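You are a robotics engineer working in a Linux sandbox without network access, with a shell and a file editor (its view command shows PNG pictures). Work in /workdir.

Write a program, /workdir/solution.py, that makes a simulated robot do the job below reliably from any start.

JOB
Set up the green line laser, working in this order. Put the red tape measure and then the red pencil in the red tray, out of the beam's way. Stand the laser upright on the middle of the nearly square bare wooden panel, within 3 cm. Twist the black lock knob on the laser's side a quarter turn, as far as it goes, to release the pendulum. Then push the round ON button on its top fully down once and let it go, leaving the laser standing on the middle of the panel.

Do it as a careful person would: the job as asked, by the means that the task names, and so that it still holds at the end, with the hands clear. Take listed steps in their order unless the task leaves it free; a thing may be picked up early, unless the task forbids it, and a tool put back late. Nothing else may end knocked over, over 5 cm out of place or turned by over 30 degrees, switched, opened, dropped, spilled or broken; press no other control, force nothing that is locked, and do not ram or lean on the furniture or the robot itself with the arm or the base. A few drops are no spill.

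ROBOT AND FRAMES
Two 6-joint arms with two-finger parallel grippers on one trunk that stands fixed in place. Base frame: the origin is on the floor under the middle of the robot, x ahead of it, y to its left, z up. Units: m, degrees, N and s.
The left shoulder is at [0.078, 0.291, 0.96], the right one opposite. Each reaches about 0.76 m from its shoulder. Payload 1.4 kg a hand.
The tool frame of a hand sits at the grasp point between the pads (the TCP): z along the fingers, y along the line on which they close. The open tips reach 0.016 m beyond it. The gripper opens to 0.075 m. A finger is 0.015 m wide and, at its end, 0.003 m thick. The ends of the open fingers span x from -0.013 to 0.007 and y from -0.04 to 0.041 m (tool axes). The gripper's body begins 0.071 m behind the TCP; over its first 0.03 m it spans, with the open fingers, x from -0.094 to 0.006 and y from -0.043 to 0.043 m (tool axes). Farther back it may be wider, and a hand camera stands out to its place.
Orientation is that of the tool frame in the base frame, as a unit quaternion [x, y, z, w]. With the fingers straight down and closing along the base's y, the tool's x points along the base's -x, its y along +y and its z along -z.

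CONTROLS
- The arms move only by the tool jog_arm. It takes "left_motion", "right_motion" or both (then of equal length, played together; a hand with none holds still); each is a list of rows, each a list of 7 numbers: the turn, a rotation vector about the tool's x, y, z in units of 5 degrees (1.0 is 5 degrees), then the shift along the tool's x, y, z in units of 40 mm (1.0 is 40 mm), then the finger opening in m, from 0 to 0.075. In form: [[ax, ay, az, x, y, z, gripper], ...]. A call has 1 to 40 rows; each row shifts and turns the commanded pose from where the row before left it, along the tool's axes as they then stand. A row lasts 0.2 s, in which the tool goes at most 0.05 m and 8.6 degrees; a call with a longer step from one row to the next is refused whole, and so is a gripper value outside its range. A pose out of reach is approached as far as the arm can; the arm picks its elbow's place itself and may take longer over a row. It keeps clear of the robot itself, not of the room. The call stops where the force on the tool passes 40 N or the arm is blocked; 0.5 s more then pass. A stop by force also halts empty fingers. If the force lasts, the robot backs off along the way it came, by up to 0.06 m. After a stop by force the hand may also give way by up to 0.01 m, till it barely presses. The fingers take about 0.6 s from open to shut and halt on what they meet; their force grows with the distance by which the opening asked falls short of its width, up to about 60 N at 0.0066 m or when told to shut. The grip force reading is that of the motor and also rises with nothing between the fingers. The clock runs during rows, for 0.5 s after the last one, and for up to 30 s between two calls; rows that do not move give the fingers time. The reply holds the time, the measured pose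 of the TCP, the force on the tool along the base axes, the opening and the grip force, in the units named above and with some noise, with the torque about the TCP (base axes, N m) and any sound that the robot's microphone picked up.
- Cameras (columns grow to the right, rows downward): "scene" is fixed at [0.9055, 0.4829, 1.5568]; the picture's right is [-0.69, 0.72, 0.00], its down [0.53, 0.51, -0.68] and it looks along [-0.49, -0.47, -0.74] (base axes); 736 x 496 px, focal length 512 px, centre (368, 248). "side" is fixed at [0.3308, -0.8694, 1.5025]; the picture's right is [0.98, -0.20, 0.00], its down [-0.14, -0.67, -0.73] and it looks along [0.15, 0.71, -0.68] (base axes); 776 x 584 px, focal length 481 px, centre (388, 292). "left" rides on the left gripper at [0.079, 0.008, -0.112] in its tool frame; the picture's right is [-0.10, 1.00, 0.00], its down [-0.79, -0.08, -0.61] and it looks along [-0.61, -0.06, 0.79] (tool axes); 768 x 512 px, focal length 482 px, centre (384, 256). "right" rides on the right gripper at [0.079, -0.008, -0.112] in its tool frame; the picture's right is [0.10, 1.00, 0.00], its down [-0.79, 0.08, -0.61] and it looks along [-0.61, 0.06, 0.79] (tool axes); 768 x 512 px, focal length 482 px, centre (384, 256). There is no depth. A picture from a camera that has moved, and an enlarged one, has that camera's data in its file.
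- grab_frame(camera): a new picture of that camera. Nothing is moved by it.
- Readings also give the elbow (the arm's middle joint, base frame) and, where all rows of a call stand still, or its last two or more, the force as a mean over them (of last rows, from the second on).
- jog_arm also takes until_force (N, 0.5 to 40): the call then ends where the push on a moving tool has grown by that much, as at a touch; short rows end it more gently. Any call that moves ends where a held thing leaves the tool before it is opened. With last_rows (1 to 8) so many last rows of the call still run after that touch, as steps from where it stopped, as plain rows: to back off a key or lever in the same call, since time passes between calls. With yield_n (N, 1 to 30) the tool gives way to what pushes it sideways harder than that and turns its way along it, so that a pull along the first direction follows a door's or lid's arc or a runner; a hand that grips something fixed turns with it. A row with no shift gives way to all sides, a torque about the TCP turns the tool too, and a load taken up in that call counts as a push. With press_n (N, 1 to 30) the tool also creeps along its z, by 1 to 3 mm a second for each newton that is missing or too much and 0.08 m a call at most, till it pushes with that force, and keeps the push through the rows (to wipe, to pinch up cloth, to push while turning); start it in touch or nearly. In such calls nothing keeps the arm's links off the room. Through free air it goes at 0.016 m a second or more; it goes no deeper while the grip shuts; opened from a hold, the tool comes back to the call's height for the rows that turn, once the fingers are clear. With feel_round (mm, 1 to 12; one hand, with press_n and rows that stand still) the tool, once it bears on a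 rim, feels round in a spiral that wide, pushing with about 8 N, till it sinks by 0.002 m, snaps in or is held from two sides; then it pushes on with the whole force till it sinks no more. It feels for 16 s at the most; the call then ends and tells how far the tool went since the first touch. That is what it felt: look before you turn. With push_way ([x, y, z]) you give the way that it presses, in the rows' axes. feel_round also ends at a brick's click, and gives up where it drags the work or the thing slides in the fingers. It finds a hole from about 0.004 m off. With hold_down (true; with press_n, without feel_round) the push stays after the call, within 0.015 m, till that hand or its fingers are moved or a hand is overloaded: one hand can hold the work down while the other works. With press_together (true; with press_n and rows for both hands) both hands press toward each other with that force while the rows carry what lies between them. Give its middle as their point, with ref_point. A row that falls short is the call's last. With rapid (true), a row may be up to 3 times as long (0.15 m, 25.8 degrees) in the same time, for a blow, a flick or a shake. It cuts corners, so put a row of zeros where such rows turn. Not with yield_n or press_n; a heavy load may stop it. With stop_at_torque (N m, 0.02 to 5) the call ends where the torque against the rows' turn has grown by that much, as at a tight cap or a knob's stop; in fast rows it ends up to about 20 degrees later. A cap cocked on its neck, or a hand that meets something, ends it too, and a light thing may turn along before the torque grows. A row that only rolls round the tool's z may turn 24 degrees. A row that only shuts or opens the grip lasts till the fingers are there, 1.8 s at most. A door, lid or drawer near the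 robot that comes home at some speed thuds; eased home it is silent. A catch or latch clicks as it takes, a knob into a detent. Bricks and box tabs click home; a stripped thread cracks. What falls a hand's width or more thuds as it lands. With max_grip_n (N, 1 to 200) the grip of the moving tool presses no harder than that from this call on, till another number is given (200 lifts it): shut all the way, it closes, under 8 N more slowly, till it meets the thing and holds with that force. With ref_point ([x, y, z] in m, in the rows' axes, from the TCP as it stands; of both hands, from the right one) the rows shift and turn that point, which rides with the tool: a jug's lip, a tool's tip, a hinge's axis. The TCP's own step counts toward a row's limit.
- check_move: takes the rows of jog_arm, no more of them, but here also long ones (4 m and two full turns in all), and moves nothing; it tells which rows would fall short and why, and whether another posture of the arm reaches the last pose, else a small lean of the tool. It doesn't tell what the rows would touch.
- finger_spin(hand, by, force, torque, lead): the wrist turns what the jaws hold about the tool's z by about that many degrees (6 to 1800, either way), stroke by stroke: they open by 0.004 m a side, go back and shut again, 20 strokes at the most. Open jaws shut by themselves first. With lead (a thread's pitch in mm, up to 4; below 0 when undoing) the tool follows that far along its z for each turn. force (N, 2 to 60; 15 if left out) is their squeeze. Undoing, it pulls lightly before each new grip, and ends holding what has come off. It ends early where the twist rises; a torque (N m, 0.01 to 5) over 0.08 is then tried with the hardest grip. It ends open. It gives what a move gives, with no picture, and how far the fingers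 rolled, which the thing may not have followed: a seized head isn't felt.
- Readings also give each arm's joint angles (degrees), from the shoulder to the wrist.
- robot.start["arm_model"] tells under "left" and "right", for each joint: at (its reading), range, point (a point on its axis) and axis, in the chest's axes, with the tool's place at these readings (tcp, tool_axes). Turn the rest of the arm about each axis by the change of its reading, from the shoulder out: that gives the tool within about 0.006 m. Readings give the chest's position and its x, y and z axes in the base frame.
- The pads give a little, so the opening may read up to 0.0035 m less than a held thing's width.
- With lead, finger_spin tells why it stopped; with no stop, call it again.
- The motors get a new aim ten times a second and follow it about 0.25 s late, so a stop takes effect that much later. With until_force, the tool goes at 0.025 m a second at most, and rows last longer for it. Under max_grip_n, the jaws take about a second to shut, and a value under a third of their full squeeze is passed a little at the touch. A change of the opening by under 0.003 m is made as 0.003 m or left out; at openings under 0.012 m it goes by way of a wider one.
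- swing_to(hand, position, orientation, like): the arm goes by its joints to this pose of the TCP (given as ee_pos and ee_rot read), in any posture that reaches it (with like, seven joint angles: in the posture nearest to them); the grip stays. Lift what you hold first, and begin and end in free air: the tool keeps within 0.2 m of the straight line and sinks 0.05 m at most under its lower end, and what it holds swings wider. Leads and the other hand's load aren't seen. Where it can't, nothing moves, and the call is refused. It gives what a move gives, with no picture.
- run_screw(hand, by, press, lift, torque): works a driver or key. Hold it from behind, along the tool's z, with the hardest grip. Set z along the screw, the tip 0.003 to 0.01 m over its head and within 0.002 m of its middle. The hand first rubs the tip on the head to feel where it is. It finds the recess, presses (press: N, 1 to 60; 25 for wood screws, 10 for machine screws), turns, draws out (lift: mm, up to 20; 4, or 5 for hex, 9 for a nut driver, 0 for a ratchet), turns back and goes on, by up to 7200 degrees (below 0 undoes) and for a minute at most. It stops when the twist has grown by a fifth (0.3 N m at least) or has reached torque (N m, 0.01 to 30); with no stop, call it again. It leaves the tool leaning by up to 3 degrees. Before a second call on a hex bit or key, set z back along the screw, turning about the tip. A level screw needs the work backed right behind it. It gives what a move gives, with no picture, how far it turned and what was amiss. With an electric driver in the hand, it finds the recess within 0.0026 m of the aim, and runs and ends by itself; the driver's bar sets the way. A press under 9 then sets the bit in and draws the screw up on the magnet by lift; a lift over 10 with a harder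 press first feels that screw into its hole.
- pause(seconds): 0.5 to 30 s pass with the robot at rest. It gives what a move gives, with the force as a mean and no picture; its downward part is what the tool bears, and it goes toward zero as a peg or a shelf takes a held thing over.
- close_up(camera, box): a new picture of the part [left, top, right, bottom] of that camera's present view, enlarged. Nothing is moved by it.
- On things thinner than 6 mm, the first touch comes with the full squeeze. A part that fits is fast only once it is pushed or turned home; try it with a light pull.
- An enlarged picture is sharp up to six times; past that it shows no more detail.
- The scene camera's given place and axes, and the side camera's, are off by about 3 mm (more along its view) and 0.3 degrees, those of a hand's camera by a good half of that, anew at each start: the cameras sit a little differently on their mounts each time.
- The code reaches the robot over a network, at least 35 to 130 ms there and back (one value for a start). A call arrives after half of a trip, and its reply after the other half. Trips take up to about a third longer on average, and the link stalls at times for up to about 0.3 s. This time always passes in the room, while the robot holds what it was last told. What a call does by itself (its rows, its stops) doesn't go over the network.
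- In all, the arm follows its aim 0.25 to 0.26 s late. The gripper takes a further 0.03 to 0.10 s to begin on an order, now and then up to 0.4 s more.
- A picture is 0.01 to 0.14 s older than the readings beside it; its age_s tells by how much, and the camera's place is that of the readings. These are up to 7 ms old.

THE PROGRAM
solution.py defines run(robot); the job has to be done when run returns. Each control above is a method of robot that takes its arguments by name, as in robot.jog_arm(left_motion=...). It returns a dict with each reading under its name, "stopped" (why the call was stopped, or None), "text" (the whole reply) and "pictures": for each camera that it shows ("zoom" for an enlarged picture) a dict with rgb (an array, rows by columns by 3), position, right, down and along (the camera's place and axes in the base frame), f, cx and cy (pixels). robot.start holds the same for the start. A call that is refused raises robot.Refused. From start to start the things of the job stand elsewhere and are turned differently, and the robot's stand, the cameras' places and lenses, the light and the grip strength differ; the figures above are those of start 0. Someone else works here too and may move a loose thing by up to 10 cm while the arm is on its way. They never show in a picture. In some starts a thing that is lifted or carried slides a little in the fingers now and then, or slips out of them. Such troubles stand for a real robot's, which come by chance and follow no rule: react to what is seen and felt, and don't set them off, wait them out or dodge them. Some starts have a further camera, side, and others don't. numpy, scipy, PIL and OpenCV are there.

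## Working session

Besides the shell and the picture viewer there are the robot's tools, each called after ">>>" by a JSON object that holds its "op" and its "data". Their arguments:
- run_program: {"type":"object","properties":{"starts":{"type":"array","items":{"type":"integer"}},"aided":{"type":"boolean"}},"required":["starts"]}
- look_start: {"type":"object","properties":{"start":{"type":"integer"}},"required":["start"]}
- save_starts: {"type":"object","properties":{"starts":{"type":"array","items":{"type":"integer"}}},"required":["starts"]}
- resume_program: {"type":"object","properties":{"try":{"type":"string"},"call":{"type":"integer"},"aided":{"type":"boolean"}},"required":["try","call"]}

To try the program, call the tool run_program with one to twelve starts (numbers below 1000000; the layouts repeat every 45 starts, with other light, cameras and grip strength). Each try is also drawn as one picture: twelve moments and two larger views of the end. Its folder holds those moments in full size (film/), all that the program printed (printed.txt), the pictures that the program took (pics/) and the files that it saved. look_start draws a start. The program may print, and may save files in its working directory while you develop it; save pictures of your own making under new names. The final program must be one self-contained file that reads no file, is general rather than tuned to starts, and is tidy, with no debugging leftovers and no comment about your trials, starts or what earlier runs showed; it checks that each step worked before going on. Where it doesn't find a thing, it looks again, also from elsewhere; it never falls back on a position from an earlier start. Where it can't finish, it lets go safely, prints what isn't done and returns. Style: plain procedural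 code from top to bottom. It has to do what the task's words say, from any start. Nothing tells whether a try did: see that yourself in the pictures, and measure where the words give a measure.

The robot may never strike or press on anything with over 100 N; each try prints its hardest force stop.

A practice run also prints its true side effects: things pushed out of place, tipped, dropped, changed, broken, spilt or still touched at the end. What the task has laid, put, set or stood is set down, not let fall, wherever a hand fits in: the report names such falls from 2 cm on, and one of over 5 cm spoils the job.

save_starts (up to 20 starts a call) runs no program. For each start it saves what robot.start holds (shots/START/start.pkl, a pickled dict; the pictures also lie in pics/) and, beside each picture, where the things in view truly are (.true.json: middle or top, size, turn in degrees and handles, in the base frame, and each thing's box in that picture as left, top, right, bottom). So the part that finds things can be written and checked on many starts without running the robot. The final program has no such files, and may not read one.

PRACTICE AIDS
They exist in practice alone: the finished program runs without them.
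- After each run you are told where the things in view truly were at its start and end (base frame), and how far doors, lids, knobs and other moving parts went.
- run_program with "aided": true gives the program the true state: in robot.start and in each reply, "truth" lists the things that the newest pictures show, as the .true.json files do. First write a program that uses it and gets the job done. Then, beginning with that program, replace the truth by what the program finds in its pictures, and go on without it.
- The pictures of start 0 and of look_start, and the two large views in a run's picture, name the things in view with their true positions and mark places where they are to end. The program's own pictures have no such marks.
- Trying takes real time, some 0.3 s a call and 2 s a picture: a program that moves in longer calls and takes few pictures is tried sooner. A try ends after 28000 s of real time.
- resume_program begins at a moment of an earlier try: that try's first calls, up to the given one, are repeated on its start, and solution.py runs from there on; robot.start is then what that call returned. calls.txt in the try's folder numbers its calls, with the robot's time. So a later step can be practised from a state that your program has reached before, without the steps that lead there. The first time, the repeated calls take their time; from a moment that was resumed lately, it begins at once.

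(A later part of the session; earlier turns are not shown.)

```bash
cd /workdir/dev && cat parts/f_steps.py
```

```text
# ---------------------------------------------------------------- looking and getting about

GOOD_MATCH = {"tray": 0.45, "panel": 0.45, "laser": 0.55, "tape": 0.75, "pencil": 0.6}
SURE_MATCH = 0.85
FAIR_MATCH = 0.4
HEIGHT_SPREAD = {"tray": 0.004, "panel": 0.004, "laser": 0.001, "tape": 0.002, "pencil": 0}


def travel(arm, goal):
    """Go to a posture by the joints, with shoulder, elbow and wrist raised enough to pass over everything."""
    for rise in np.linspace(0, 1, 21):
        leg = np.linspace(arm.joints + arm.offsets, goal, 12)
        leg[:, 1:4] += rise * (RAISED - leg[:, 1:4])
        lowest = placed(forward(arm.name, leg), hand_points(OPEN))[..., 2].min()
        if lowest > BENCH_Z + CLUTTER_HEIGHT and body_gap(arm, leg).min() > 0.015:
            break
    return jog(arm, [leg[0], leg[-1], goal], pace=0.035)


def park(job, but=None):
    for arm in job.arms.values():
        if arm is not but and np.abs(arm.joints + arm.offsets - PARKED[arm.name]).max() > 10:
            travel(arm, PARKED[arm.name])


def survey(job, arm, target):
    """Look at a place from three very different postures, which calibrates the hand."""
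    park(job, but=arm)
    x, y, _ = target - SHOULDERS[arm.name]
    heading = np.degrees(np.arctan2(y, x))
    views = []
    for posture in ((-12, 22, 92, 55, 0, -55), (0, 14, 106, 28, 0, 0), (12, 28, 82, 60, 0, 55)):
        travel(arm, np.array(posture) + (heading, 0, 0, 0, 0, 0))
        views.append(hand_view(job, arm))
    return views


def fixed_view(job, camera, picture):
    view = view_of(picture, job.casts[camera])
    view.pose[:3, 3] += job.cameras[camera]
    view.clear = ~filled(view, np.eye(4), SHOULDER_PLATE)
    return view


def snapshot(job, camera):
    return fixed_view(job, camera, job.robot.grab_frame(camera=camera)["pictures"][camera])


def close_view(job, camera, name, pose):
    """An enlarged picture of a thing's place from a fixed camera."""
    view = view_of(job.robot.start["pictures"][camera])
    size = np.array(view.clear.shape[::-1])
    pixels = hull_of(view, pose, THINGS[name].body)
    half = size * np.clip(0.7 * (np.ptp(pixels, axis=0) / size).max(), 0.1, 0.5)
    middle = np.clip((pixels.min(0) + pixels.max(0)) / 2, half, size - half)
    box = np.r_[np.ceil(middle - half), np.floor(middle + half)].astype(int)
    return fixed_view(job, camera, job.robot.close_up(camera=camera, box=box.tolist())["pictures"]["zoom"])


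def measure(job, view, name, pose):
    """Fit a thing that rests near this pose: (match, pose).

    Its height is left free, as the camera's distance is uncertain; it is then moved along the ray onto its support.
    """
    match, fit = refine(view, name, job.known, resting(job.known, name, pose),
                        (0.02, 0.02, HEIGHT_SPREAD[name], 0, 0, 10))
    height = fit[2, 3]  # dev
    if name == "laser":
        for guess in leaning(job.known, pose):
            rival, tilted = refine(view, name, job.known, guess, (0.02, 0.02, 0.003, 6, 6, 10))
            if rival > match + 0.1 * (tilt_of(fit) < 5) and tilt_of(tilted) > 5:
                match, fit = rival, tilted
                print('LEANING', tilt_of(fit).round(1), fit[2, 3].round(4))  # dev
    else:
        middle, z = THINGS[name].body[:, 2].mean(), support_z(job.known, name, *fit[:2, 3])
        x, y, _ = on_level(view, project(view, lifted(fit, middle)[:3, 3]), z + middle)
        fit = standing(x, y, z, yaw_of(fit))
    print('confirm', name, 'f%.0f' % view.f, round(match, 2), (twist_between(pose, fit) * [1000, 1000, 1000, 1, 1, 1]).round(1)[[0, 1, 2, 5]], fit[:2, 3].round(4), round(height, 4), yaw_of(fit).round(1))  # dev
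    return match, fit


def align_side_camera(job):
    """Shift the side camera so that it sees the things where the scene camera does."""
    views = [snapshot(job, camera) for camera in job.cameras]
    gaps = []
    for name, pose in job.known.items():
        (scene_match, scene), (side_match, side) = (measure(job, view, name, pose) for view in views)
        if min(scene_match, side_match) > GOOD_MATCH[name]:
            gaps.append(np.r_[(scene - side)[:2, 3], 0])
    print('align', np.round(np.array(gaps) * 1000).tolist())  # dev
    if gaps:
        job.cameras["side"] = np.median(gaps, 0)


def accept(job, name, fits):
    """Note the first sure fit of a thing, or else the best that is good enough. Tells whether there is one."""
    best = GOOD_MATCH[name]
    for match, pose in fits:
        if match > best:
            best, job.known[name] = match, pose
        if best > SURE_MATCH:
            break
    return best > GOOD_MATCH[name]


def find_from_afar(job, name):
    park(job)
    return accept(job, name, (measure(job, close_view(job, camera, name, pose), name, pose) for camera in job.cameras
                              for _, pose in search(snapshot(job, camera), name, job.known)[:2]))


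def find_by_hand(job, name):
    return accept(job, name, (measure(job, view, name, pose) for arm, bearing in product(job.arms.values(), (0, -40))
                              for view in survey(job, arm, placed(standing(*SHOULDERS[arm.name], bearing), [[1, 0, 0]])[0])
                              for _, pose in search(view, name, job.known)[:1]))


def find(job, name):
    """Look for a thing where it was, then everywhere with the fixed cameras, then with the hands' cameras."""
    last = job.known.pop(name, None)
    if last is not None and accept(job, name, [measure(job, close_view(job, "scene", name, last), name, last)]):
        return
    if not find_from_afar(job, name) and not find_by_hand(job, name):
        raise GiveUp(f"the {name} is nowhere to be seen")


def has_moved(job, name):
    """Look at the tray or the panel again, with the arms where they are, and note if it has been moved."""
    last = job.known[name]
    fits = [measure(job, close_view(job, "scene", name, last), name, last)]
    if fits[0][0] < SURE_MATCH:
        fits += [measure(job, close_view(job, camera, name, pose), name, pose) for camera in job.cameras
                 for _, pose in search(snapshot(job, camera), name, job.known)[:1] if 0.012 < apart(pose, last) < 0.15]
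    match, pose = max(fits, key=first_of)
    if match < GOOD_MATCH[name] or apart(pose, last) < 0.012:
        return False
    print('MOVED', name)  # dev
    job.known[name] = pose
    return True


def spot(job, arm, name):
    """Measure a thing from the hand: the view, or None if the thing isn't about where it was thought to be."""
    view = hand_view(job, arm)
    match, pose = measure(job, view, name, job.known[name])
    if match < FAIR_MATCH:
        return None
    change = twist_between(job.known[name], pose)
    job.known[name] = pose
    return view if np.linalg.norm(change[:3]) < 0.025 and np.linalg.norm(change[3:]) < 15 else None


def back_out(arm, distance):
    relax(arm)
    glide(arm, backed(tool_pose(arm), distance), 0.01)


def approach(job, arm, name, aim, far, near, opening):
    """Close in on a tool pose that is given in the thing's frame, from far to near behind it.

    The thing is measured anew on the way. Gives the last view, or None if it has moved or the way is blocked.
    """
    park(job, but=arm)
    arm.opening = OPEN
    planned = job.known[name] @ aim
    if travel(arm, posture_for(arm, backed(planned, far))) and spot(job, arm, name):
        view = glide(arm, job.known[name] @ backed(aim, near + 0.015)) and spot(job, arm, name)
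        view = view and glide(arm, job.known[name] @ backed(aim, near)) and spot(job, arm, name)
        if view:
            set_fingers(arm, opening)
            if settle(arm, job.known[name] @ backed(aim, near), (0.003, 0.001 if opening == OPEN else 0.002, 0.003)):
                return view
        back_out(arm, 0.04)
    note_failure(arm, planned)
    return None


# ---------------------------------------------------------------- taking and putting

AWKWARD = 1.9
LARGE_SLIDE = 0.02
# Where the fingertips start, on the thing's side toward the arm, how far they go away from the arm, and their tilts.
SHOVES = {"pencil": ((0.045, -0.022, 0.0005), -0.1, range(10, 51, 5)), "laser": ((0.047, -0.026, 0.025), 0.05, (50,))}
DESTINATION = {"tape": "tray", "pencil": "tray", "laser": "panel"}
WIDTH = {"tape": (0.061, 0.073), "pencil": (0.004, 0.016), "laser": (0.063, 0.073), "fin": (0.004, 0.0105)}


def clear_distance(name, grip):
    """How far back along the tool the fingers are just clear of the thing."""
    distances = np.arange(0.02, 0.15, 0.004)
    gaps = gap_to(name, np.eye(4), placed(backed(grip, distances), np.r_[hand_points(0), hand_points(OPEN)]))
    return distances[np.argmax(gaps > 0.006)]


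def holds(arm, name):
    return arm.opening == 0 and WIDTH[name][0] < arm.width < WIDTH[name][1]


def pinch(arm, name, aim):
    """Move in and shut the fingers. Tells whether they hold the thing; if not, they are opened and drawn back."""
    start, opening = tool_pose(arm), arm.opening
    if glide(arm, aim, 0.006) and miss_of(arm, aim)[2] > -0.008 and settle(arm, aim, (0.003, 0.002, 0.002), tries=2):
        set_fingers(arm, 0)
        print('width', name, arm.width, (miss_of(arm, aim) * 1000).round(1))  # dev
        if holds(arm, name):
            return True
        set_fingers(arm, opening)
    print('pinch failed', (miss_of(arm, aim) * 1000).round(1))  # dev
    back_out(arm, miss_of(arm, start)[2] + 0.02)
    note_failure(arm, aim)
    return False


def check_hold(job, name, plan):
    """Whether the thing is still well held. The laser is looked at, to allow for a small slide in the fingers."""
    if name != "laser" or not holds(plan.arm, name):
        return holds(plan.arm, name)
    view = hand_view(job, plan.arm)
    tool = tool_pose(plan.arm)
    expected = tool @ np.linalg.inv(plan.hold)
    fits = [refine(view, name, job.known, lifted(expected, -slide), (0.002, 0.01, 0.015, 8, 1.5, 1.5))
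            for slide in (0, 0.015, 0.035)]
    match, pose = max(fits, key=lambda fit: fit[0] - 4 * np.linalg.norm((fit[1] - expected)[:3, 3]))
    print('hold', round(match, 2), (twist_between(expected, pose) * [1000, 1000, 1000, 1, 1, 1]).round(1), plan.arm.width)  # dev
    if match > FAIR_MATCH:
        plan.hold = np.linalg.inv(pose) @ tool
    return plan.hold[2, 3] - plan.aim[2, 3] < LARGE_SLIDE


def convey(name, plan, path):
    """Take the held thing along a path, or back to its start if the arm is stopped. Tells whether it got through."""
    arm, tools = plan.arm, path @ plan.hold
    settle(arm, tools[0], 0.004)
    if holds(arm, name) and follow(arm, tools[1:], 0.02):
        return holds(arm, name)
    if holds(arm, name):
        note_failure(arm, tool_pose(arm))
        follow(arm, tools[apart(tools, tool_pose(arm)).argmin()::-1], 0.02)
    return False


def carry(job, name, plan):
    """Lift the held thing and carry it to above its goal. Tells whether it is there and still well held.

    The laser halts before the panel's edge, which it would catch if it had slid down.
    """
    arm = plan.arm
    path = carry_path(name, job.known[name] @ plan.aim @ np.linalg.inv(plan.hold), plan.goal, plan.spin, 25)
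    if not glide(arm, path[0] @ plan.hold, 0.008) or not check_hold(job, name, plan):
        return False
    halt = np.argmax(gap_to("panel", job.known["panel"], path[:, None, :3, 3]) < 0.065) - 1
    if name == "laser" and halt > 1:
        if not convey(name, plan, path[:halt + 1]) or not check_hold(job, name, plan):
            return False
        path = path[halt:]
    for _ in range(3):
        if not convey(name, plan, path):
            return False
        if not has_moved(job, DESTINATION[name]):
            break
        _, _, plan.goal, plan.spin = best_route(job, arm, name, path[-1:], plan.hold[None], np.zeros(1),
                                                *plan.goals_for(job, name))
        path = carry_path(name, path[-1], plan.goal, plan.spin, 25)
    if not check_hold(job, name, plan):
        return False
    print('carried', arm.width, (miss_of(arm, path[-1] @ plan.hold) * 1000).round(1))  # dev
    settle(arm, path[-1] @ plan.hold, 0.003)
    return holds(arm, name)


def put_down(name, plan):
    """Lower the thing till it bears its own weight. Tells whether it was held up to then."""
    arm, goal = plan.arm, plan.goal @ plan.hold
    arrived = glide(arm, lifted(goal, 0.012), 0.01) and glide(arm, lifted(goal, -0.004), 0.004) and holds(arm, name)
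    print('down', (twist_between(goal, tool_pose(arm)) * [1000, 1000, 1000, 1, 1, 1]).round(1), arm.reply[arm.name + "_wrist_force"], arm.width)  # dev
    relax(arm)
    print('relaxed', (twist_between(goal, tool_pose(arm)) * [1000, 1000, 1000, 1, 1, 1]).round(1), arm.reply[arm.name + "_wrist_force"])  # dev
    return arrived


def shove(job, name):
    """Turn a thing that is too far for a good grip by pushing one end with the shut fingers. Tells whether it was tried."""
    pose, ((x, y, z), stroke, tilts) = job.known[name], SHOVES[name]
    arm = min(job.arms.values(), key=lambda arm: apart(shift(*SHOULDERS[arm.name]), pose))
    shoulder = placed(np.linalg.inv(pose), [SHOULDERS[arm.name]])[0, :2]
    place = np.sign(shoulder) * (x, y)
    bearing, tilt = combinations((-20, 0, 20), tilts).T
    frames = standing(*place, z, np.degrees(np.arctan2(*(place - shoulder)[::-1])) + bearing)
    aims = frames @ shift([[0], [stroke]], 0, 0) @ pointing(0, tilt) @ shift(-0.006, 0, -0.015)
    costs = (strain_of(arm, pose @ aims) + hazard_of(job.known, pose @ aims, 0, (name,))).sum(0)
    costs += (bearing / 20) ** 2 + (tilt / 40) ** 2
    start, end = aims[:, costs.argmin()]
    print('shove', name, costs.min().round(1), bearing[costs.argmin()], tilt[costs.argmin()])  # dev
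    if costs.min() > UNFIT or np.linalg.norm(shoulder) < 0.45:
        return False
    if approach(job, arm, name, start, hover_distance(pose @ start), clear_distance(name, start) + 0.01, 0):
        job.shoves[name] -= 1
        pose = job.known[name]
        if glide(arm, pose @ start, 0.006) and settle(arm, pose @ start, 0.003, tries=1):
            glide(arm, pose @ end, 0.008)
        print('shoved', (twist_between(pose @ end, tool_pose(arm)) * 1000)[:3].round(1), arm.reply[arm.name + "_wrist_force"])  # dev
        back_out(arm, 0.08)
    return True


def lower_to_rest(arm):
    """Lower what the hand holds till it rests on something."""
    for _ in range(12):
        goal = lifted(tool_pose(arm), -0.015)
        if not glide(arm, goal, 0.005) or tool_pose(arm)[2, 3] > goal[2, 3] + 0.008:
            break
    relax(arm)


def move(job, name, plan):
    """One go at carrying out a plan to move a thing. Tells whether the thing was lifted."""
    arm = plan.arm
    print('plan', name, arm.name, round(plan.cost, 1), round(plan.taking, 1), round(plan.spin), plan.goal[:3, 3].round(3))  # dev
    if plan.taking > AWKWARD and job.shoves.get(name) and shove(job, name):
        return False
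    if plan.cost > UNFIT:
        raise GiveUp(f"the {name} is out of reach")
    far, near = hover_distance(job.known[name] @ plan.aim), clear_distance(name, plan.aim)
    if not approach(job, arm, name, plan.aim, far, near, OPENING[name]):
        return False
    if not pinch(arm, name, job.known[name] @ plan.aim):
        return False
    if not (carry(job, name, plan) and put_down(name, plan)) and holds(arm, name):
        lower_to_rest(arm)
    job.known[name] = tool_pose(arm) @ np.linalg.inv(plan.hold)
    set_fingers(arm, OPENING[name])
    glide(arm, backed(tool_pose(arm), near + 0.02) if name == "laser" else lifted(tool_pose(arm), 0.06), 0.01)
    return True


# ---------------------------------------------------------------- the steps

TRIES = 8
CENTRED, NEARLY_CENTRED = 0.015, 0.022
CLEAR_RIDGE = 0.6


def lies_in_tray(job, arm, name):
    """Whether a thing that has just left the hand is in the tray."""
    tray = job.known["tray"]
    if name == "tape":
        if not spot(job, arm, name):
            find(job, name)
        return lies_over(job.known, "tray", *job.known[name][:2, 3])
    if apart(job.known[name], tray) > 0.18:
        return False
    set_fingers(arm, OPEN)
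    if ridge_in_tray(hand_view(job, arm), tray) > CLEAR_RIDGE:
        return True
    park(job)
    views = [hand_view(job, arm)] + [close_view(job, camera, "tray", tray) for camera in job.cameras]
    return any(ridge_in_tray(view, tray) > CLEAR_RIDGE for view in views) or not find_from_afar(job, name)


def stow(job, name):
    """Put a thing in the tray."""
    for _ in range(TRIES):
        find(job, "tray")
        find(job, name)
        plan = plan_move(job, name, tray_goals)
        if move(job, name, plan) and lies_in_tray(job, plan.arm, name):
            return
    raise GiveUp(f"the {name} could not be put in the tray")


def stand_laser(job, tolerance, for_twist=False):
    """See that the laser stands on the middle of the panel; for a twist, with its knob toward a hand."""
    for _ in range(TRIES):
        park(job)
        find(job, "panel")
        find(job, "laser")
        centred = apart(job.known["laser"], job.known["panel"]) < tolerance
        print('off centre', apart(job.known["laser"], job.known["panel"]).round(4))  # dev
        if centred and not for_twist:
            return
        plan = plan_move(job, "laser", twist_goals if for_twist else panel_goals)
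        if centred and twist_costs(job, job.known["laser"][None]).min() < min(plan.cost + MOVE_COST, UNFIT):
            return
        move(job, "laser", plan)
    raise GiveUp("the laser could not be stood on the middle of the panel")


def twist(job):
    """One go at twisting the knob to its stop. Tells whether it is seen there."""
    costs = twist_costs(job, job.known["laser"][None])[:, 0]
    hand, choice = np.unravel_index(costs.argmin(), costs.shape)
    arm, grip = job.arms[HANDS[hand]], knob_grips()[0][choice]
    print('twist', arm.name, choice, costs.min())  # dev
    view = approach(job, arm, "laser", KNOB @ turn("y", LOCKED) @ grip, 0.065, 0.022, 0.026)
    if not view:
        return False
    knob, angle = job.known["laser"] @ KNOB, np.clip(fin_angle(view, job.known["laser"]), LOCKED, FREE)
    print('fin', angle)  # dev
    if angle > LOCKED + 5:
        follow(arm, backed(knob @ turn("y", np.linspace(LOCKED, angle, 20)) @ grip, 0.022))
    path = knob @ turn("y", np.linspace(angle, FREE + 6, 20)) @ grip
    if not pinch(arm, "fin", path[0]):
        return False
    follow(arm, path[1:], 0.012)
    print('turned', (twist_between(path[-1], tool_pose(arm)) * [1000, 1000, 1000, 1, 1, 1]).round(1), arm.width, arm.reply[arm.name + "_wrist_force"], arm.reply[arm.name + "_moment"])  # dev
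    set_fingers(arm, 0.03)
    back_out(arm, 0.045)
    set_fingers(arm, OPEN)
    view = spot(job, arm, "laser")
    print('fin', view and fin_angle(view, job.known["laser"]))  # dev
    if view and abs(fin_angle(view, job.known["laser"]) - FREE) < 5:
        return True
    note_failure(arm, path[-1])
    return False


def press(job):
    """One go at pushing the button down. Tells whether it has clicked or the lamp has come on."""
    yaw, tilt = combinations(range(0, 360, 15), range(0, 46, 5)).T
    grips = BUTTON @ pointing(yaw, tilt) @ shift(-np.minimum(0.0004 * tilt, 0.005), 0, -0.015)
    tools = job.known["laser"] @ grips
    costs = np.array([strain_of(arm, tools) + strain_of(arm, backed(tools, 0.05)) + (tilt / 25) ** 2
                      + hazard_of(job.known, tools, OPEN, ("laser",)) for arm in job.arms.values()])
    hand, choice = np.unravel_index(costs.argmin(), costs.shape)
    arm, grip = job.arms[HANDS[hand]], grips[choice]
    print('press', arm.name, yaw[choice], tilt[choice], costs.min())  # dev
    if not approach(job, arm, "laser", lifted(grip, 0.01), 0.05, 0.008, 0):
        return False
    touch = job.known["laser"] @ grip
    glide(arm, lifted(touch, 0.008), 0.006)
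    settle(arm, lifted(touch, 0.008), (0.0015, 0.0015, 0.003))
    arm.clicks = 0
    glide(arm, lifted(touch, -0.012), 0.004)
    for _ in range(3):
        clicked = arm.clicks > 0
        print('pushed', clicked, (twist_between(touch, tool_pose(arm)) * [1000, 1000, 1000, 1, 1, 1]).round(1), arm.reply[arm.name + "_wrist_force"])  # dev
        glide(arm, lifted(tool_pose(arm), -0.006), 0.004)
        if clicked:
            break
    print('pushed', arm.clicks, (twist_between(touch, tool_pose(arm)) * [1000, 1000, 1000, 1, 1, 1]).round(1), arm.reply[arm.name + "_wrist_force"])  # dev
    relax(arm)
    glide(arm, lifted(touch, 0.035), 0.01)
    set_fingers(arm, OPEN)
    if arm.clicks:
        return True
    note_failure(arm, touch)
    views = [spot(job, arm, "laser")]
    park(job)
    find(job, "laser")
    views += [close_view(job, camera, "laser", job.known["laser"]) for camera in job.cameras]
    return any(view and lamp_is_lit(view, job.known["laser"]) for view in views)


def free_pendulum(job):
    for _ in range(TRIES):
        if twist(job):
            return
        stand_laser(job, NEARLY_CENTRED, for_twist=True)
    raise GiveUp("the knob could not be twisted")


def switch_on(job):
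    for _ in range(TRIES):
        stand_laser(job, NEARLY_CENTRED)
        if press(job):
            return
    raise GiveUp("the button could not be pushed")


def get_bearings(job):
    """Find the things, and bring the cameras and the hands to agree on where they are."""
    for name in THINGS:
        find(job, name)
    if "side" in job.cameras:
        align_side_camera(job)
    job.laser_home = job.known["laser"]
    map_cloth(job)
    survey(job, job.arms["left"], (job.known["laser"] + job.known["panel"])[:3, 3] / 2)
    survey(job, job.arms["right"], job.known["tape"][:3, 3])


def let_go(job):
    """Set down whatever a hand still holds, and take both hands away."""
    for arm in job.arms.values():
        if arm.opening == 0 and arm.width > WIDTH["pencil"][0]:
            lower_to_rest(arm)
            set_fingers(arm, min(arm.width + 0.02, OPEN))
            back_out(arm, 0.06)
    park(job)


def run(robot):
    pictures = robot.start["pictures"]
    job = SimpleNamespace(robot=robot, known={}, cloth=None, shoves=dict.fromkeys(SHOVES, 2),
                          arms={hand: new_arm(robot, hand) for hand in HANDS},
                          casts={camera: cast_of(picture) for camera, picture in pictures.items()},
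                          cameras={camera: np.zeros(3) for camera in ("scene", "side") if camera in pictures})
    to_do = ["tape measure in the tray", "pencil in the tray", "laser on the panel", "knob twisted",
             "button pushed", "laser left on the middle of the panel"]
    try:
        get_bearings(job)
        stow(job, "tape")
        to_do.pop(0)
        stow(job, "pencil")
        to_do.pop(0)
        stand_laser(job, CENTRED, for_twist=True)
        to_do.pop(0)
        free_pendulum(job)
        to_do.pop(0)
        switch_on(job)
        to_do.pop(0)
        stand_laser(job, NEARLY_CENTRED)
    except (GiveUp, robot.Refused) as trouble:
        print(f"Stopped, as {trouble}. Not done: {', '.join(to_do)}.")  # say
        let_go(job)
```

```bash
cd /workdir/dev && cat parts/d_arm.py parts/e_plan.py
```

```text
# ---------------------------------------------------------------- the arms' geometry

SHOULDERS = {"left": (0.06, 0.3, 0.96), "right": (0.06, -0.3, 0.96)}
SHOULDER_PLATE = combinations((-0.09, 0.17), (-0.44, 0.44), (0.8, 0.865))
SHOULDER_LINK, UPPER_ARM, WRIST_LINK = 0.02, 0.264, 0.074
FOREARM = (0.245, 0, 0.06)
WRIST_TO_TOOL = (0.044, 0, 0.1663)
OPEN = 0.075
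# By joint: heading, shoulder, elbow, and the wrist's pitch, yaw and roll.
LOWEST = np.array([-110, -60, 33, -84, -82, -112])
HIGHEST = np.array([110, 110, 160, 84, 82, 112])
COMFORT = np.array([20, 20, 30, 15, 25, 15])
FRICTION_LAG = np.array([0.18, 0.72, 0.4, 0.25, 0.32, 0.33])
RAISED = np.array([-10, 100, 70])
PARKED = {"left": np.array([25, -15, 105, 75, 0, 0]), "right": np.array([-25, -15, 105, 75, 0, 0])}
# The edge of an open finger as its hand's camera sees it, in the tool's frame.
FINGER_EDGE = np.array([[-42.5, 37.9, -34.8], [-17.2, 37.2, 0], [-4.4, 37, 13.3], [5.1, 37.4, 14.9],
                        [6.7, 39.7, 14], [5.1, 45.6, -11.7]]) / 1000


def forward(hand, joints):
    heading, shoulder, elbow, pitch, yaw, roll = np.moveaxis(joints, -1, 0)
    return (standing(*SHOULDERS[hand], heading) @ shift(SHOULDER_LINK, 0, 0) @ turn("y", shoulder)
            @ shift(0, 0, UPPER_ARM) @ turn("y", elbow - 90) @ shift(*FOREARM) @ turn("y", pitch - 90)
            @ shift(0, 0, -WRIST_LINK) @ turn("x", yaw) @ turn("z", roll) @ turn("y", 180) @ shift(*WRIST_TO_TOOL))


def inverse(hand, pose):
    """Joint angles for a tool pose; beyond reach, the elbow comes out straight."""
    x, y, z = np.moveaxis(pose[..., :3, 3] - pose[..., :3, :3] @ WRIST_TO_TOOL - SHOULDERS[hand], -1, 0)
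    heading = np.arctan2(y, x)
    axes = turn("z", -np.degrees(heading))[..., :3, :3] @ pose[..., :3, :3] * (-1, 1, -1)
    slope = np.arctan2(axes[..., 0, 2], axes[..., 2, 2])
    out, up = np.hypot(x, y) - SHOULDER_LINK + WRIST_LINK * np.sin(slope), z + WRIST_LINK * np.cos(slope)
    forearm = np.linalg.norm(FOREARM)
    bend = np.arccos(np.clip((out ** 2 + up ** 2 - UPPER_ARM ** 2 - forearm ** 2) / (2 * UPPER_ARM * forearm), -1, 1))
    shoulder = np.arctan2(out, up) - np.arctan2(forearm * np.sin(bend), UPPER_ARM + forearm * np.cos(bend))
    elbow = bend + np.arctan2(FOREARM[2], FOREARM[0])
    return np.degrees(np.stack([heading, shoulder, elbow, slope + np.pi - shoulder - elbow,
                                -np.arcsin(np.clip(axes[..., 1, 2], -1, 1)),
                                np.arctan2(axes[..., 1, 0], axes[..., 1, 1])], -1))


def jacobian(hand, joints):
    poses = forward(hand, joints + np.r_[np.zeros((1, 6)), 0.01 * np.eye(6)])
    return np.array([twist_between(poses[0], pose) for pose in poses[1:]]).T / 0.01


def finger_points(opening):
    """Corners of the finger on the tool's +y side."""
    return np.array([[-0.005, 0, 0.014], [0.006, 0, 0.015], [-0.005, 0.003, 0.014], [0.006, 0.003, 0.015],
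                     [-0.018, 0, 0], [-0.018, 0.006, 0], [-0.045, 0, -0.035], [-0.045, 0.016, -0.035],
                     [0.006, 0.016, -0.035], [0.006, 0, -0.06], [0.006, 0.025, -0.06],
                     [-0.07, 0, -0.06], [-0.07, 0.025, -0.06]]) + (0, opening / 2, 0)


# ---------------------------------------------------------------- where the hands truly are

OFFSET_SPREAD = np.array([1, 1.2, 1.2, 3, 1.5, 3])
FRAME_SPREAD = np.array([0.012, 0.012, 0.005, 0.3, 0.3, 0.5])
LOCAL_SPREAD = np.array([0.0012, 0.0012, 0.0012, 0.25, 0.25, 0.25])
SIGHTING_NOISE = np.array([0.0007, 0.0007, 0.0007, 0.2, 0.2, 0.2])


def read_pose(reply, hand):
    pose = shift(*reply[hand + "_ee_pos"])
    pose[:3, :3] = Rotation.from_quat(reply[hand + "_ee_rot"]).as_matrix()
    return pose


def new_arm(robot, hand):
    """joints and command are as the motors read them; offsets, sightings and weights correct them."""
    pose = read_pose(robot.start, hand)
    mount = np.linalg.inv(pose) @ view_of(robot.start["pictures"][hand]).pose
    joints = inverse(hand, pose)
    return SimpleNamespace(robot=robot, name=hand, joints=joints, command=joints, way=np.zeros(6),
                           opening=OPEN, width=OPEN, clicks=0, given_mount=mount, mount=mount, edges=0,
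                           offsets=np.zeros(6), sightings=[], postures=np.zeros((0, 6)), weights=np.zeros((0, 6)),
                           failures=np.zeros((0, 6)))


def likeness(postures, others, width=20):
    return np.exp(-((postures[..., None, :] - others) ** 2).sum(-1) / (2 * width ** 2))


def frame_error(arm):
    return FRAME_SPREAD ** 2 * arm.weights.sum(0)


def error_at(arm, posture):
    return frame_error(arm) + LOCAL_SPREAD ** 2 * (likeness(posture, arm.postures) @ arm.weights)


def learn_errors(arm):
    """Explain all sightings of the camera by joint offsets, a frame error and smooth local errors."""
    read, cameras, noise = map(np.array, zip(*arm.sightings))
    tools = cameras @ np.linalg.inv(arm.mount)
    for _ in range(2):
        arm.postures = read + arm.offsets
        slopes = np.concatenate([jacobian(arm.name, posture) for posture in arm.postures])
        misses = np.concatenate([twist_between(*pair) for pair in zip(forward(arm.name, arm.postures), tools)])
        covariance = (slopes * OFFSET_SPREAD ** 2 @ slopes.T
                      + np.kron(np.ones((len(read), len(read))), np.diag(FRAME_SPREAD ** 2))
                      + np.kron(likeness(arm.postures, arm.postures), np.diag(LOCAL_SPREAD ** 2))
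                      + np.diag(noise.ravel() ** 2))
        weights = np.linalg.solve(covariance, misses + slopes @ arm.offsets)
        arm.offsets = OFFSET_SPREAD ** 2 * (slopes.T @ weights)
        arm.weights = weights.reshape(-1, 6)


def tool_pose(arm):
    posture = arm.joints + arm.offsets
    return nudged(forward(arm.name, posture), error_at(arm, posture))


def rough_postures(arm, poses):
    return inverse(arm.name, shift(*-frame_error(arm)[:3]) @ poses)


def posture_for(arm, pose):
    return inverse(arm.name, nudged(pose, -error_at(arm, rough_postures(arm, pose))))


def learn_mount(arm, view):
    """Find how the camera sits on the hand from the open fingers' edges, summed over all pictures."""
    brightness = np.log(view.rgb.mean(2) + 0.05)
    arm.edges = arm.edges + np.minimum(np.hypot(*np.gradient(brightness)), 0.08)
    edge = along(FINGER_EDGE, 0.001)
    steps = np.arange(-0.004, 0.0041, 0.00025)
    moves = combinations(steps, steps, steps[::2] * 1.5)
    lens = SimpleNamespace(pose=arm.given_mount, f=view.f, centre=view.centre)
    pixels = project(lens, np.r_[edge, edge * (1, -1, 1)] - moves[:, None] @ arm.given_mount[:3, :3].T)
    scores = ndimage.map_coordinates(cv2.GaussianBlur(arm.edges, (0, 0), 0.7), pixels.T[::-1], order=1).mean(0)
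    best = moves[np.argmax(scores * np.exp(-((moves / (0.015, 0.015, 0.015)) ** 2).sum(1)))]
    arm.mount = arm.given_mount @ shift(*best)
    print('  mount', best * 1000)  # dev


def hand_view(job, arm):
    """A picture from the hand's camera, which also corrects the arm's readings where the cloth shows."""
    jog(arm, [], rest=1)
    view = view_of(arm.robot.grab_frame(camera=arm.name)["pictures"][arm.name], job.casts[arm.name])
    if arm.width > OPEN - 0.0005:
        learn_mount(arm, view)
    tool = tool_pose(arm)
    view.pose = expected = tool @ arm.mount
    view.clear[int(0.74 * len(view.clear)):] = False
    for side in (1, -1):
        view.clear &= ~filled(view, tool, finger_points(arm.width) * (1, side, 1), 6)
    support = arm.opening > 0 and job.cloth is not None and locate(job.cloth, view)
    if support:
        miss = twist_between(expected, view.pose)
        print('  miss', np.round(twist_between(tool, view.pose @ np.linalg.inv(arm.mount)) * [1000, 1000, 1000, 1, 1, 1], 1), support)  # dev
        doubt = 1 if len(arm.sightings) < 3 or support > 70 else 3
        if doubt * np.linalg.norm(miss[:3]) < 0.06 and doubt * np.linalg.norm(miss[3:]) < 12:
            arm.sightings.append((arm.joints, view.pose, SIGHTING_NOISE * max(70 / support, 1) ** 2))
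    if arm.sightings:
        learn_errors(arm)
    view.pose = tool_pose(arm) @ arm.mount
    return view


# ---------------------------------------------------------------- moving

def steps_between(hand, start, end, pace):
    """Postures from start to end, about pace metres apart."""
    poses = forward(hand, np.linspace(start, end, 5))
    twists = np.array([twist_between(*pair) for pair in zip(poses, poses[1:])])
    size = max(np.linalg.norm(twists[:, :3], axis=1).max(), np.linalg.norm(twists[:, 3:], axis=1).max() / 190)
    return list(np.linspace(start, end, int(4 * size / pace) + 2)[1:])


def play(arm, commands, **options):
    """Command the motors to these angles, a row for each. Tells whether the arm got to the end."""
    for first in range(0, len(commands), 40):
        batch = commands[first:first + 40]
        poses = forward(arm.name, np.array([arm.command, *batch]))
        rows = [[*Rotation.from_matrix(step[:3, :3]).as_rotvec(degrees=True) / 5, *step[:3, 3] / 0.04, arm.opening]
                for step in np.linalg.inv(poses[:-1]) @ poses[1:]]
        reply = arm.robot.jog_arm(**{arm.name + "_motion": np.round(rows, 5).tolist()}, **options)
        arm.joints = inverse(arm.name, read_pose(reply, arm.name))
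        arm.command = batch[-1]
        arm.width = reply[arm.name + "_grip_width"]
        arm.clicks += "click" in str(reply.get("heard"))
        arm.reply = reply  # dev
        _state.lags.append((arm.name, arm.joints + arm.offsets, arm.command - arm.joints, arm.way, arm.width, arm.opening, len(_state.w.log) - 1, len(commands), bool(reply["stopped"])))  # dev
        if reply.get("heard"): print('  HEARD', reply["heard"])  # dev
        if reply["stopped"] or "out of reach" in reply["text"]:
            print('  STOP', reply["stopped"], "out of reach" in reply["text"], reply[arm.name + "_wrist_force"], np.round(arm.joints + arm.offsets))  # dev
            arm.command, arm.way = arm.joints, np.zeros(6)
            return False
    return True


def jog(arm, postures, pace=0.03, rest=0):
    """Move through true postures, leading each joint by its friction and by the strain of the load."""
    strain = np.clip(arm.command - arm.joints - FRICTION_LAG * arm.way, -4, 4)
    joints, commands = arm.joints, [arm.command]
    for posture in postures:
        for step in steps_between(arm.name, joints, posture - arm.offsets, pace):
            arm.way = np.clip(arm.way + (step - joints) / 0.12, -1, 1)
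            joints = step
            commands += steps_between(arm.name, commands[-1], joints + strain + FRICTION_LAG * arm.way, 0.04)
    return play(arm, commands[1:] + commands[-1:] * rest)


def relax(arm):
    """Take the strain off the arm, so that it neither bears nor presses on what it touches."""
    play(arm, steps_between(arm.name, arm.command, arm.joints + FRICTION_LAG * arm.way, 0.005))


def follow(arm, poses, pace=0.015):
    return jog(arm, [posture_for(arm, pose) for pose in poses], pace)


def glide(arm, goal, pace=0.015):
    """Move the tool in a straight line."""
    start = tool_pose(arm)
    twist = twist_between(start, goal)
    count = int(max(np.linalg.norm(twist[:3]) / 0.015, np.linalg.norm(twist[3:]) / 4)) + 1
    return follow(arm, [nudged(start, twist * k / count) for k in range(1, count + 1)], pace)


def miss_of(arm, goal):
    """How far the tool is from the goal, along the goal's axes."""
    return (np.linalg.inv(goal) @ tool_pose(arm))[:3, 3]


def settle(arm, goal, tolerance, tries=5):
    """Take out what friction and load have left of the way to the goal. Tells whether nothing is in the way."""
    unyielded = np.zeros(3)
    for _ in range(tries):
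        print('   settle', np.round(miss_of(arm, goal) * 1000, 1), np.round(posture_for(arm, goal) - arm.joints - arm.offsets, 2))  # dev
        if (np.abs(miss_of(arm, goal)) < tolerance).all():
            break
        free = follow(arm, [goal])
        unyielded += miss_of(arm, goal)
        if not free or np.linalg.norm(unyielded) > 0.016:
            print('BLOCKED', (unyielded * 1000).round(1))  # dev
            return False
    return True


def set_fingers(arm, opening):
    if opening != arm.opening:
        arm.opening = opening
        jog(arm, [], rest=4)


# ---------------------------------------------------------------- choosing how to take and put things

CLUTTER_HEIGHT = 0.125
UNFIT = 20
MOVE_COST = 1.5
CARRY_HEIGHT = {"tape": 0.08, "pencil": 0.08, "laser": PANEL_HEIGHT + 0.027}
OPENING = {"tape": OPEN, "laser": OPEN, "pencil": 0.034}
THING_POINTS = {"tape": discs(0, 0, (0.01,), 0.038)[::2], "laser": combinations((-0.035, 0.035), (-0.06, 0.045), (0.03,)),
                "pencil": combinations(np.linspace(-0.096, 0.096, 9), (0,), (0.005,))}
HAND_POINTS = np.r_[combinations((-0.094, -0.045, 0.006), (-0.05, 0, 0.05), (-0.071, -0.1)),
                    combinations((0.067, 0.092), (-0.02, 0.02), (-0.1, -0.125)), combinations((0.04,), (0,), (-0.11,)),
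                    combinations((-0.09, -0.005), (-0.035, 0.035), (-0.165, -0.2))]


def hand_points(opening):
    return np.r_[finger_points(opening), finger_points(opening) * (1, -1, 1), HAND_POINTS]


def pointing(yaw, tilt):
    """A tool that points down, and by tilt toward the bearing yaw."""
    return turn("z", yaw) @ turn("y", 180 - np.asarray(tilt))


def lifted(pose, height):
    return shift(0, 0, height) @ pose


def backed(pose, distance):
    return pose @ shift(0, 0, -np.asarray(distance))


def plate_gap(poses):
    """How near the hand comes to the plate that bears the shoulders."""
    points = placed(poses, HAND_POINTS)
    beyond = np.maximum(SHOULDER_PLATE.min(0) - points, points - SHOULDER_PLATE.max(0))
    return np.linalg.norm(np.maximum(beyond, 0), axis=-1).min(-1)


def body_gap(arm, postures):
    """The smaller of the gaps to the plate as it truly is and as the robot reckons it from its readings."""
    return np.minimum(plate_gap(forward(arm.name, postures)), plate_gap(forward(arm.name, postures - arm.offsets)))


def strain_of(arm, poses):
    """Cost of coming near the joints' limits, the robot's body, or a posture in which the hand has failed before."""
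    postures = rough_postures(arm, poses)
    room = np.minimum(postures - LOWEST, HIGHEST - postures)
    gap = np.ones(poses.shape[:-2])
    close = poses[..., 0, 3] < 0.36
    gap[close] = body_gap(arm, postures[close])
    return (UNFIT * ((room.min(-1) < 0) | (gap < 0.004)) + (np.clip(1 - room / COMFORT, 0, 2) ** 2).sum(-1)
            + 3 * np.clip(1 - gap / 0.03, 0, None) ** 2 + 0.5 * likeness(postures, arm.failures, 12).sum(-1))


def note_failure(arm, pose):
    print('failure noted')  # dev
    arm.failures = np.r_[arm.failures, [rough_postures(arm, pose)]]


def gap_to(name, pose, points):
    """How near a set of points comes to a thing; the tray is only its walls."""
    local = (points - pose[:3, 3]) @ pose[:3, :3]
    beside = (np.abs(local[..., :2]) - THINGS[name].size[:2]).max(-1)
    if name == "tray":
        beside = np.abs(beside + 0.004) - 0.004
    return np.maximum(beside, local[..., 2] - THINGS[name].size[2]).min(-1)


def crowding_of(known, points, leave_out=(), wanted=0.025):
    """Cost of bringing a set of points near the known things."""
    gap = np.min([gap_to(name, pose, points) for name, pose in known.items() if name not in leave_out], 0)
    return 3 * np.clip(1 - gap / wanted, 0, None) ** 2 + UNFIT / 4 * (gap < 0) * (1 - gap / 0.002)


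def far_side(known):
    """The level direction across the row of things, away from the robot."""
    x, y, _ = known["panel"][:3, 3] - known["tray"][:3, 3]
    away = np.array([y, -x, 0]) / np.hypot(x, y)
    return away * np.sign(away @ known["panel"][:3, 3])


def hazard_of(known, poses, opening, leave_out):
    """Cost of a hand near the known things, near the bench, or low over the far side, where other tools lie."""
    points = placed(poses, hand_points(opening))
    heights = points[..., 2] - BENCH_Z
    beyond = (points - poses[..., None, :3, 3]) @ far_side(known)
    clutter = (np.clip(CLUTTER_HEIGHT - heights, 0, None) * np.clip(beyond - 0.03, 0, None)).max(-1) / 0.003
    low = np.clip(1 - heights[..., -len(HAND_POINTS):].min(-1) / 0.04, 0, None)
    return crowding_of(known, points, leave_out) + clutter + 6 * low ** 2


def grips_of(name):
    """Ways to take a thing, in its frame: where to aim, how it is then held, and a cost."""
    if name == "laser":
        ways = (-90, 90), (0,), range(-30, 61, 6), (0,), (0.043, 0.051)
    elif name == "tape":
        ways = (0, 90, 180, 270), (-12, 0, 12), range(-8, 57, 8), (0,), (0.006,)
    else:
        ways = (0, 180), (-15, 0, 15), range(0, 51, 10), (-0.05, -0.025, 0, 0.025, 0.05), (0,)
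    yaw, skew, tilt, offset, height = combinations(*ways).T
    place = shift(offset, 0, height - placed(pointing(0, tilt), finger_points(0))[..., 2].min(-1))
    cost = ((tilt - 15) / 50) ** 2 + (skew / 25) ** 2 + (offset / 0.06) ** 2 + (height - height.min()) / 0.02
    return place @ pointing(yaw + skew, tilt), place @ pointing(yaw, tilt), cost


def hover_distance(poses):
    """How far back along the tool the fingers clear everything on the bench."""
    return (BENCH_Z + CLUTTER_HEIGHT + 0.025 - poses[..., 2, 3]) / -poses[..., 2, 2]


def carry_path(name, start, goal, spin, count):
    """Level poses of a thing on its way, turning mostly late, once it has left its neighbours."""
    part = np.linspace(0, 1, count)
    x, y = (start[..., k, 3, None] * (1 - part) + goal[..., k, 3, None] * part for k in (0, 1))
    yaw = yaw_of(start)[..., None] + np.asarray(spin)[..., None] * part ** 1.3
    return standing(x, y, BENCH_Z + CARRY_HEIGHT[name], yaw)


def best_route(job, arm, name, starts, holds, costs, goals, goal_costs):
    """The cheapest pairing of a hold and a goal: (cost, index of the hold, goal, turn on the way)."""
    tools = goals @ holds[:, None]
    totals = costs[:, None] + goal_costs + strain_of(arm, tools)
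    hold, goal = np.unravel_index(np.argsort(totals, None)[:3000], totals.shape)
    totals = totals[hold, goal] + hazard_of(job.known, tools[hold, goal], OPENING[name], (name, "panel"))
    spin = wrapped(yaw_of(goals[goal]) - yaw_of(starts[hold]))
    spins = np.stack([spin, spin - 360 * np.sign(spin)])
    paths = carry_path(name, starts[hold], goals[goal], spins, 10)
    totals = totals + strain_of(arm, paths @ holds[hold, None]).max(-1) + (spins / 200) ** 2
    way, best = np.unravel_index(totals.argmin(), totals.shape)
    return totals[way, best], hold[best], goals[goal[best]], spins[way, best]


def plan_move(job, name, goals_for):
    """The best hand and grip to take a thing and put it at one of the goals that goals_for gives."""
    goals = goals_for(job, name)
    aims, holds, costs = grips_of(name)
    tools = job.known[name] @ aims
    starts = tools @ np.linalg.inv(holds)
    costs = costs + np.max([hazard_of(job.known, backed(tools, distance), OPENING[name], (name, "panel"))
                            for distance in (0, 0.03, 0.06)], 0)
    costs += crowding_of(job.known, placed(tools, hand_points(OPENING[name])), set(job.known) - {"panel"}, 0.008)
    plans = []
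    for arm in job.arms.values():
        taking = costs + strain_of(arm, tools) + strain_of(arm, backed(tools, hover_distance(tools))) / 2
        few = np.argsort(taking + strain_of(arm, lifted(tools, CARRY_HEIGHT[name])))[:60]
        cost, k, goal, spin = best_route(job, arm, name, starts[few], holds[few], taking[few], *goals)
        plans.append(SimpleNamespace(cost=cost, arm=arm, aim=aims[few[k]], hold=holds[few[k]], goal=goal, spin=spin,
                                     taking=taking[few[k]], goals_for=goals_for))
    return min(plans, key=lambda plan: plan.cost)


def tray_goals(job, name):
    """Places in the tray and their costs; the tape measure goes to one side, to leave the pencil room."""
    x, y, yaw = combinations(np.linspace(-0.06, 0.06, 7), np.linspace(-0.055, 0.055, 11), range(0, 360, 15)).T
    goals = job.known["tray"] @ standing(x, y, TRAY_FLOOR, yaw)
    costs = crowding_of(job.known, placed(goals, THING_POINTS[name]), (name,), 0.02)
    if name == "tape":
        costs += (np.clip(0.035 - np.abs(y), 0, None) / 0.02) ** 2 + (np.clip(0.05 - np.abs(x), 0, None) / 0.06) ** 2
    keep = costs < costs.min() + 2
    return goals[keep], costs[keep]


def knob_grips():
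    """Tool poses that pinch the knob's fin, in the frame of the upright fin, and their costs."""
    side, tilt = combinations((1, -1), range(0, 73, 6)).T
    tools = pointing(90 * side, tilt * side)
    reach = placed(tools, finger_points(0))[..., 1].max(-1)
    level = placed(tools, [[0, 0, 0.007]])[:, 0, 2]
    return shift(0, 0.001 - reach, -level) @ tools, ((tilt - 62) / 40) ** 2 + 0.5 * (side < 0)


def twist_costs(job, lasers):
    """Costs of twisting the knob, by arm, pose of the laser and grip."""
    grips, costs = knob_grips()
    tools = (lasers @ KNOB)[:, None, None] @ turn("y", np.linspace(LOCKED, FREE + 10, 5)) @ grips[:, None]
    tools = np.concatenate([tools, backed(tools[:, :, [0, -1]], 0.06)], 2)
    costs = costs + hazard_of(job.known, tools, 0.02, ("laser",)).max(-1)
    return np.array([costs + 2 * strain_of(arm, tools).max(-1) for arm in job.arms.values()])


def panel_goals(job, name):
    """The middle of the panel, at every turn and at no cost."""
    yaws = np.arange(0, 360, 7.5)
    return standing(*job.known["panel"][:2, 3], BENCH_Z + PANEL_HEIGHT, yaws), np.zeros(len(yaws))


def twist_goals(job, name):
    """Where to stand the laser, and the cost of getting from there to a twist of its knob on the panel.

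    It may take several holds to turn the knob toward a hand; the laser's old place serves for changing hold.
    """
    middle, _ = panel_goals(job, name)
    aside = standing(*job.laser_home[:2, 3] - 0.02 * far_side(job.known)[:2], BENCH_Z, yaw_of(middle))
    goals = np.r_[middle, aside]
    costs = np.r_[twist_costs(job, middle).min((0, 2)), np.full(len(aside), np.inf)]
    detour = np.repeat([0, 2 * MOVE_COST], len(middle))
    _, holds, grip_costs = grips_of(name)
    tools = lifted(goals, 0.03) @ holds[:, None]
    handling = grip_costs[:, None] / 2 + hazard_of(job.known, goals @ holds[:, None], OPEN, (name, "panel"))
    handling = np.concatenate([handling + 1.5 * strain_of(arm, tools) for arm in job.arms.values()])
    for _ in range(3):
        onward = (handling + costs).min(1, keepdims=True)
        costs = np.minimum(costs, MOVE_COST + detour + (handling + onward).min(0))
    return goals, costs
```

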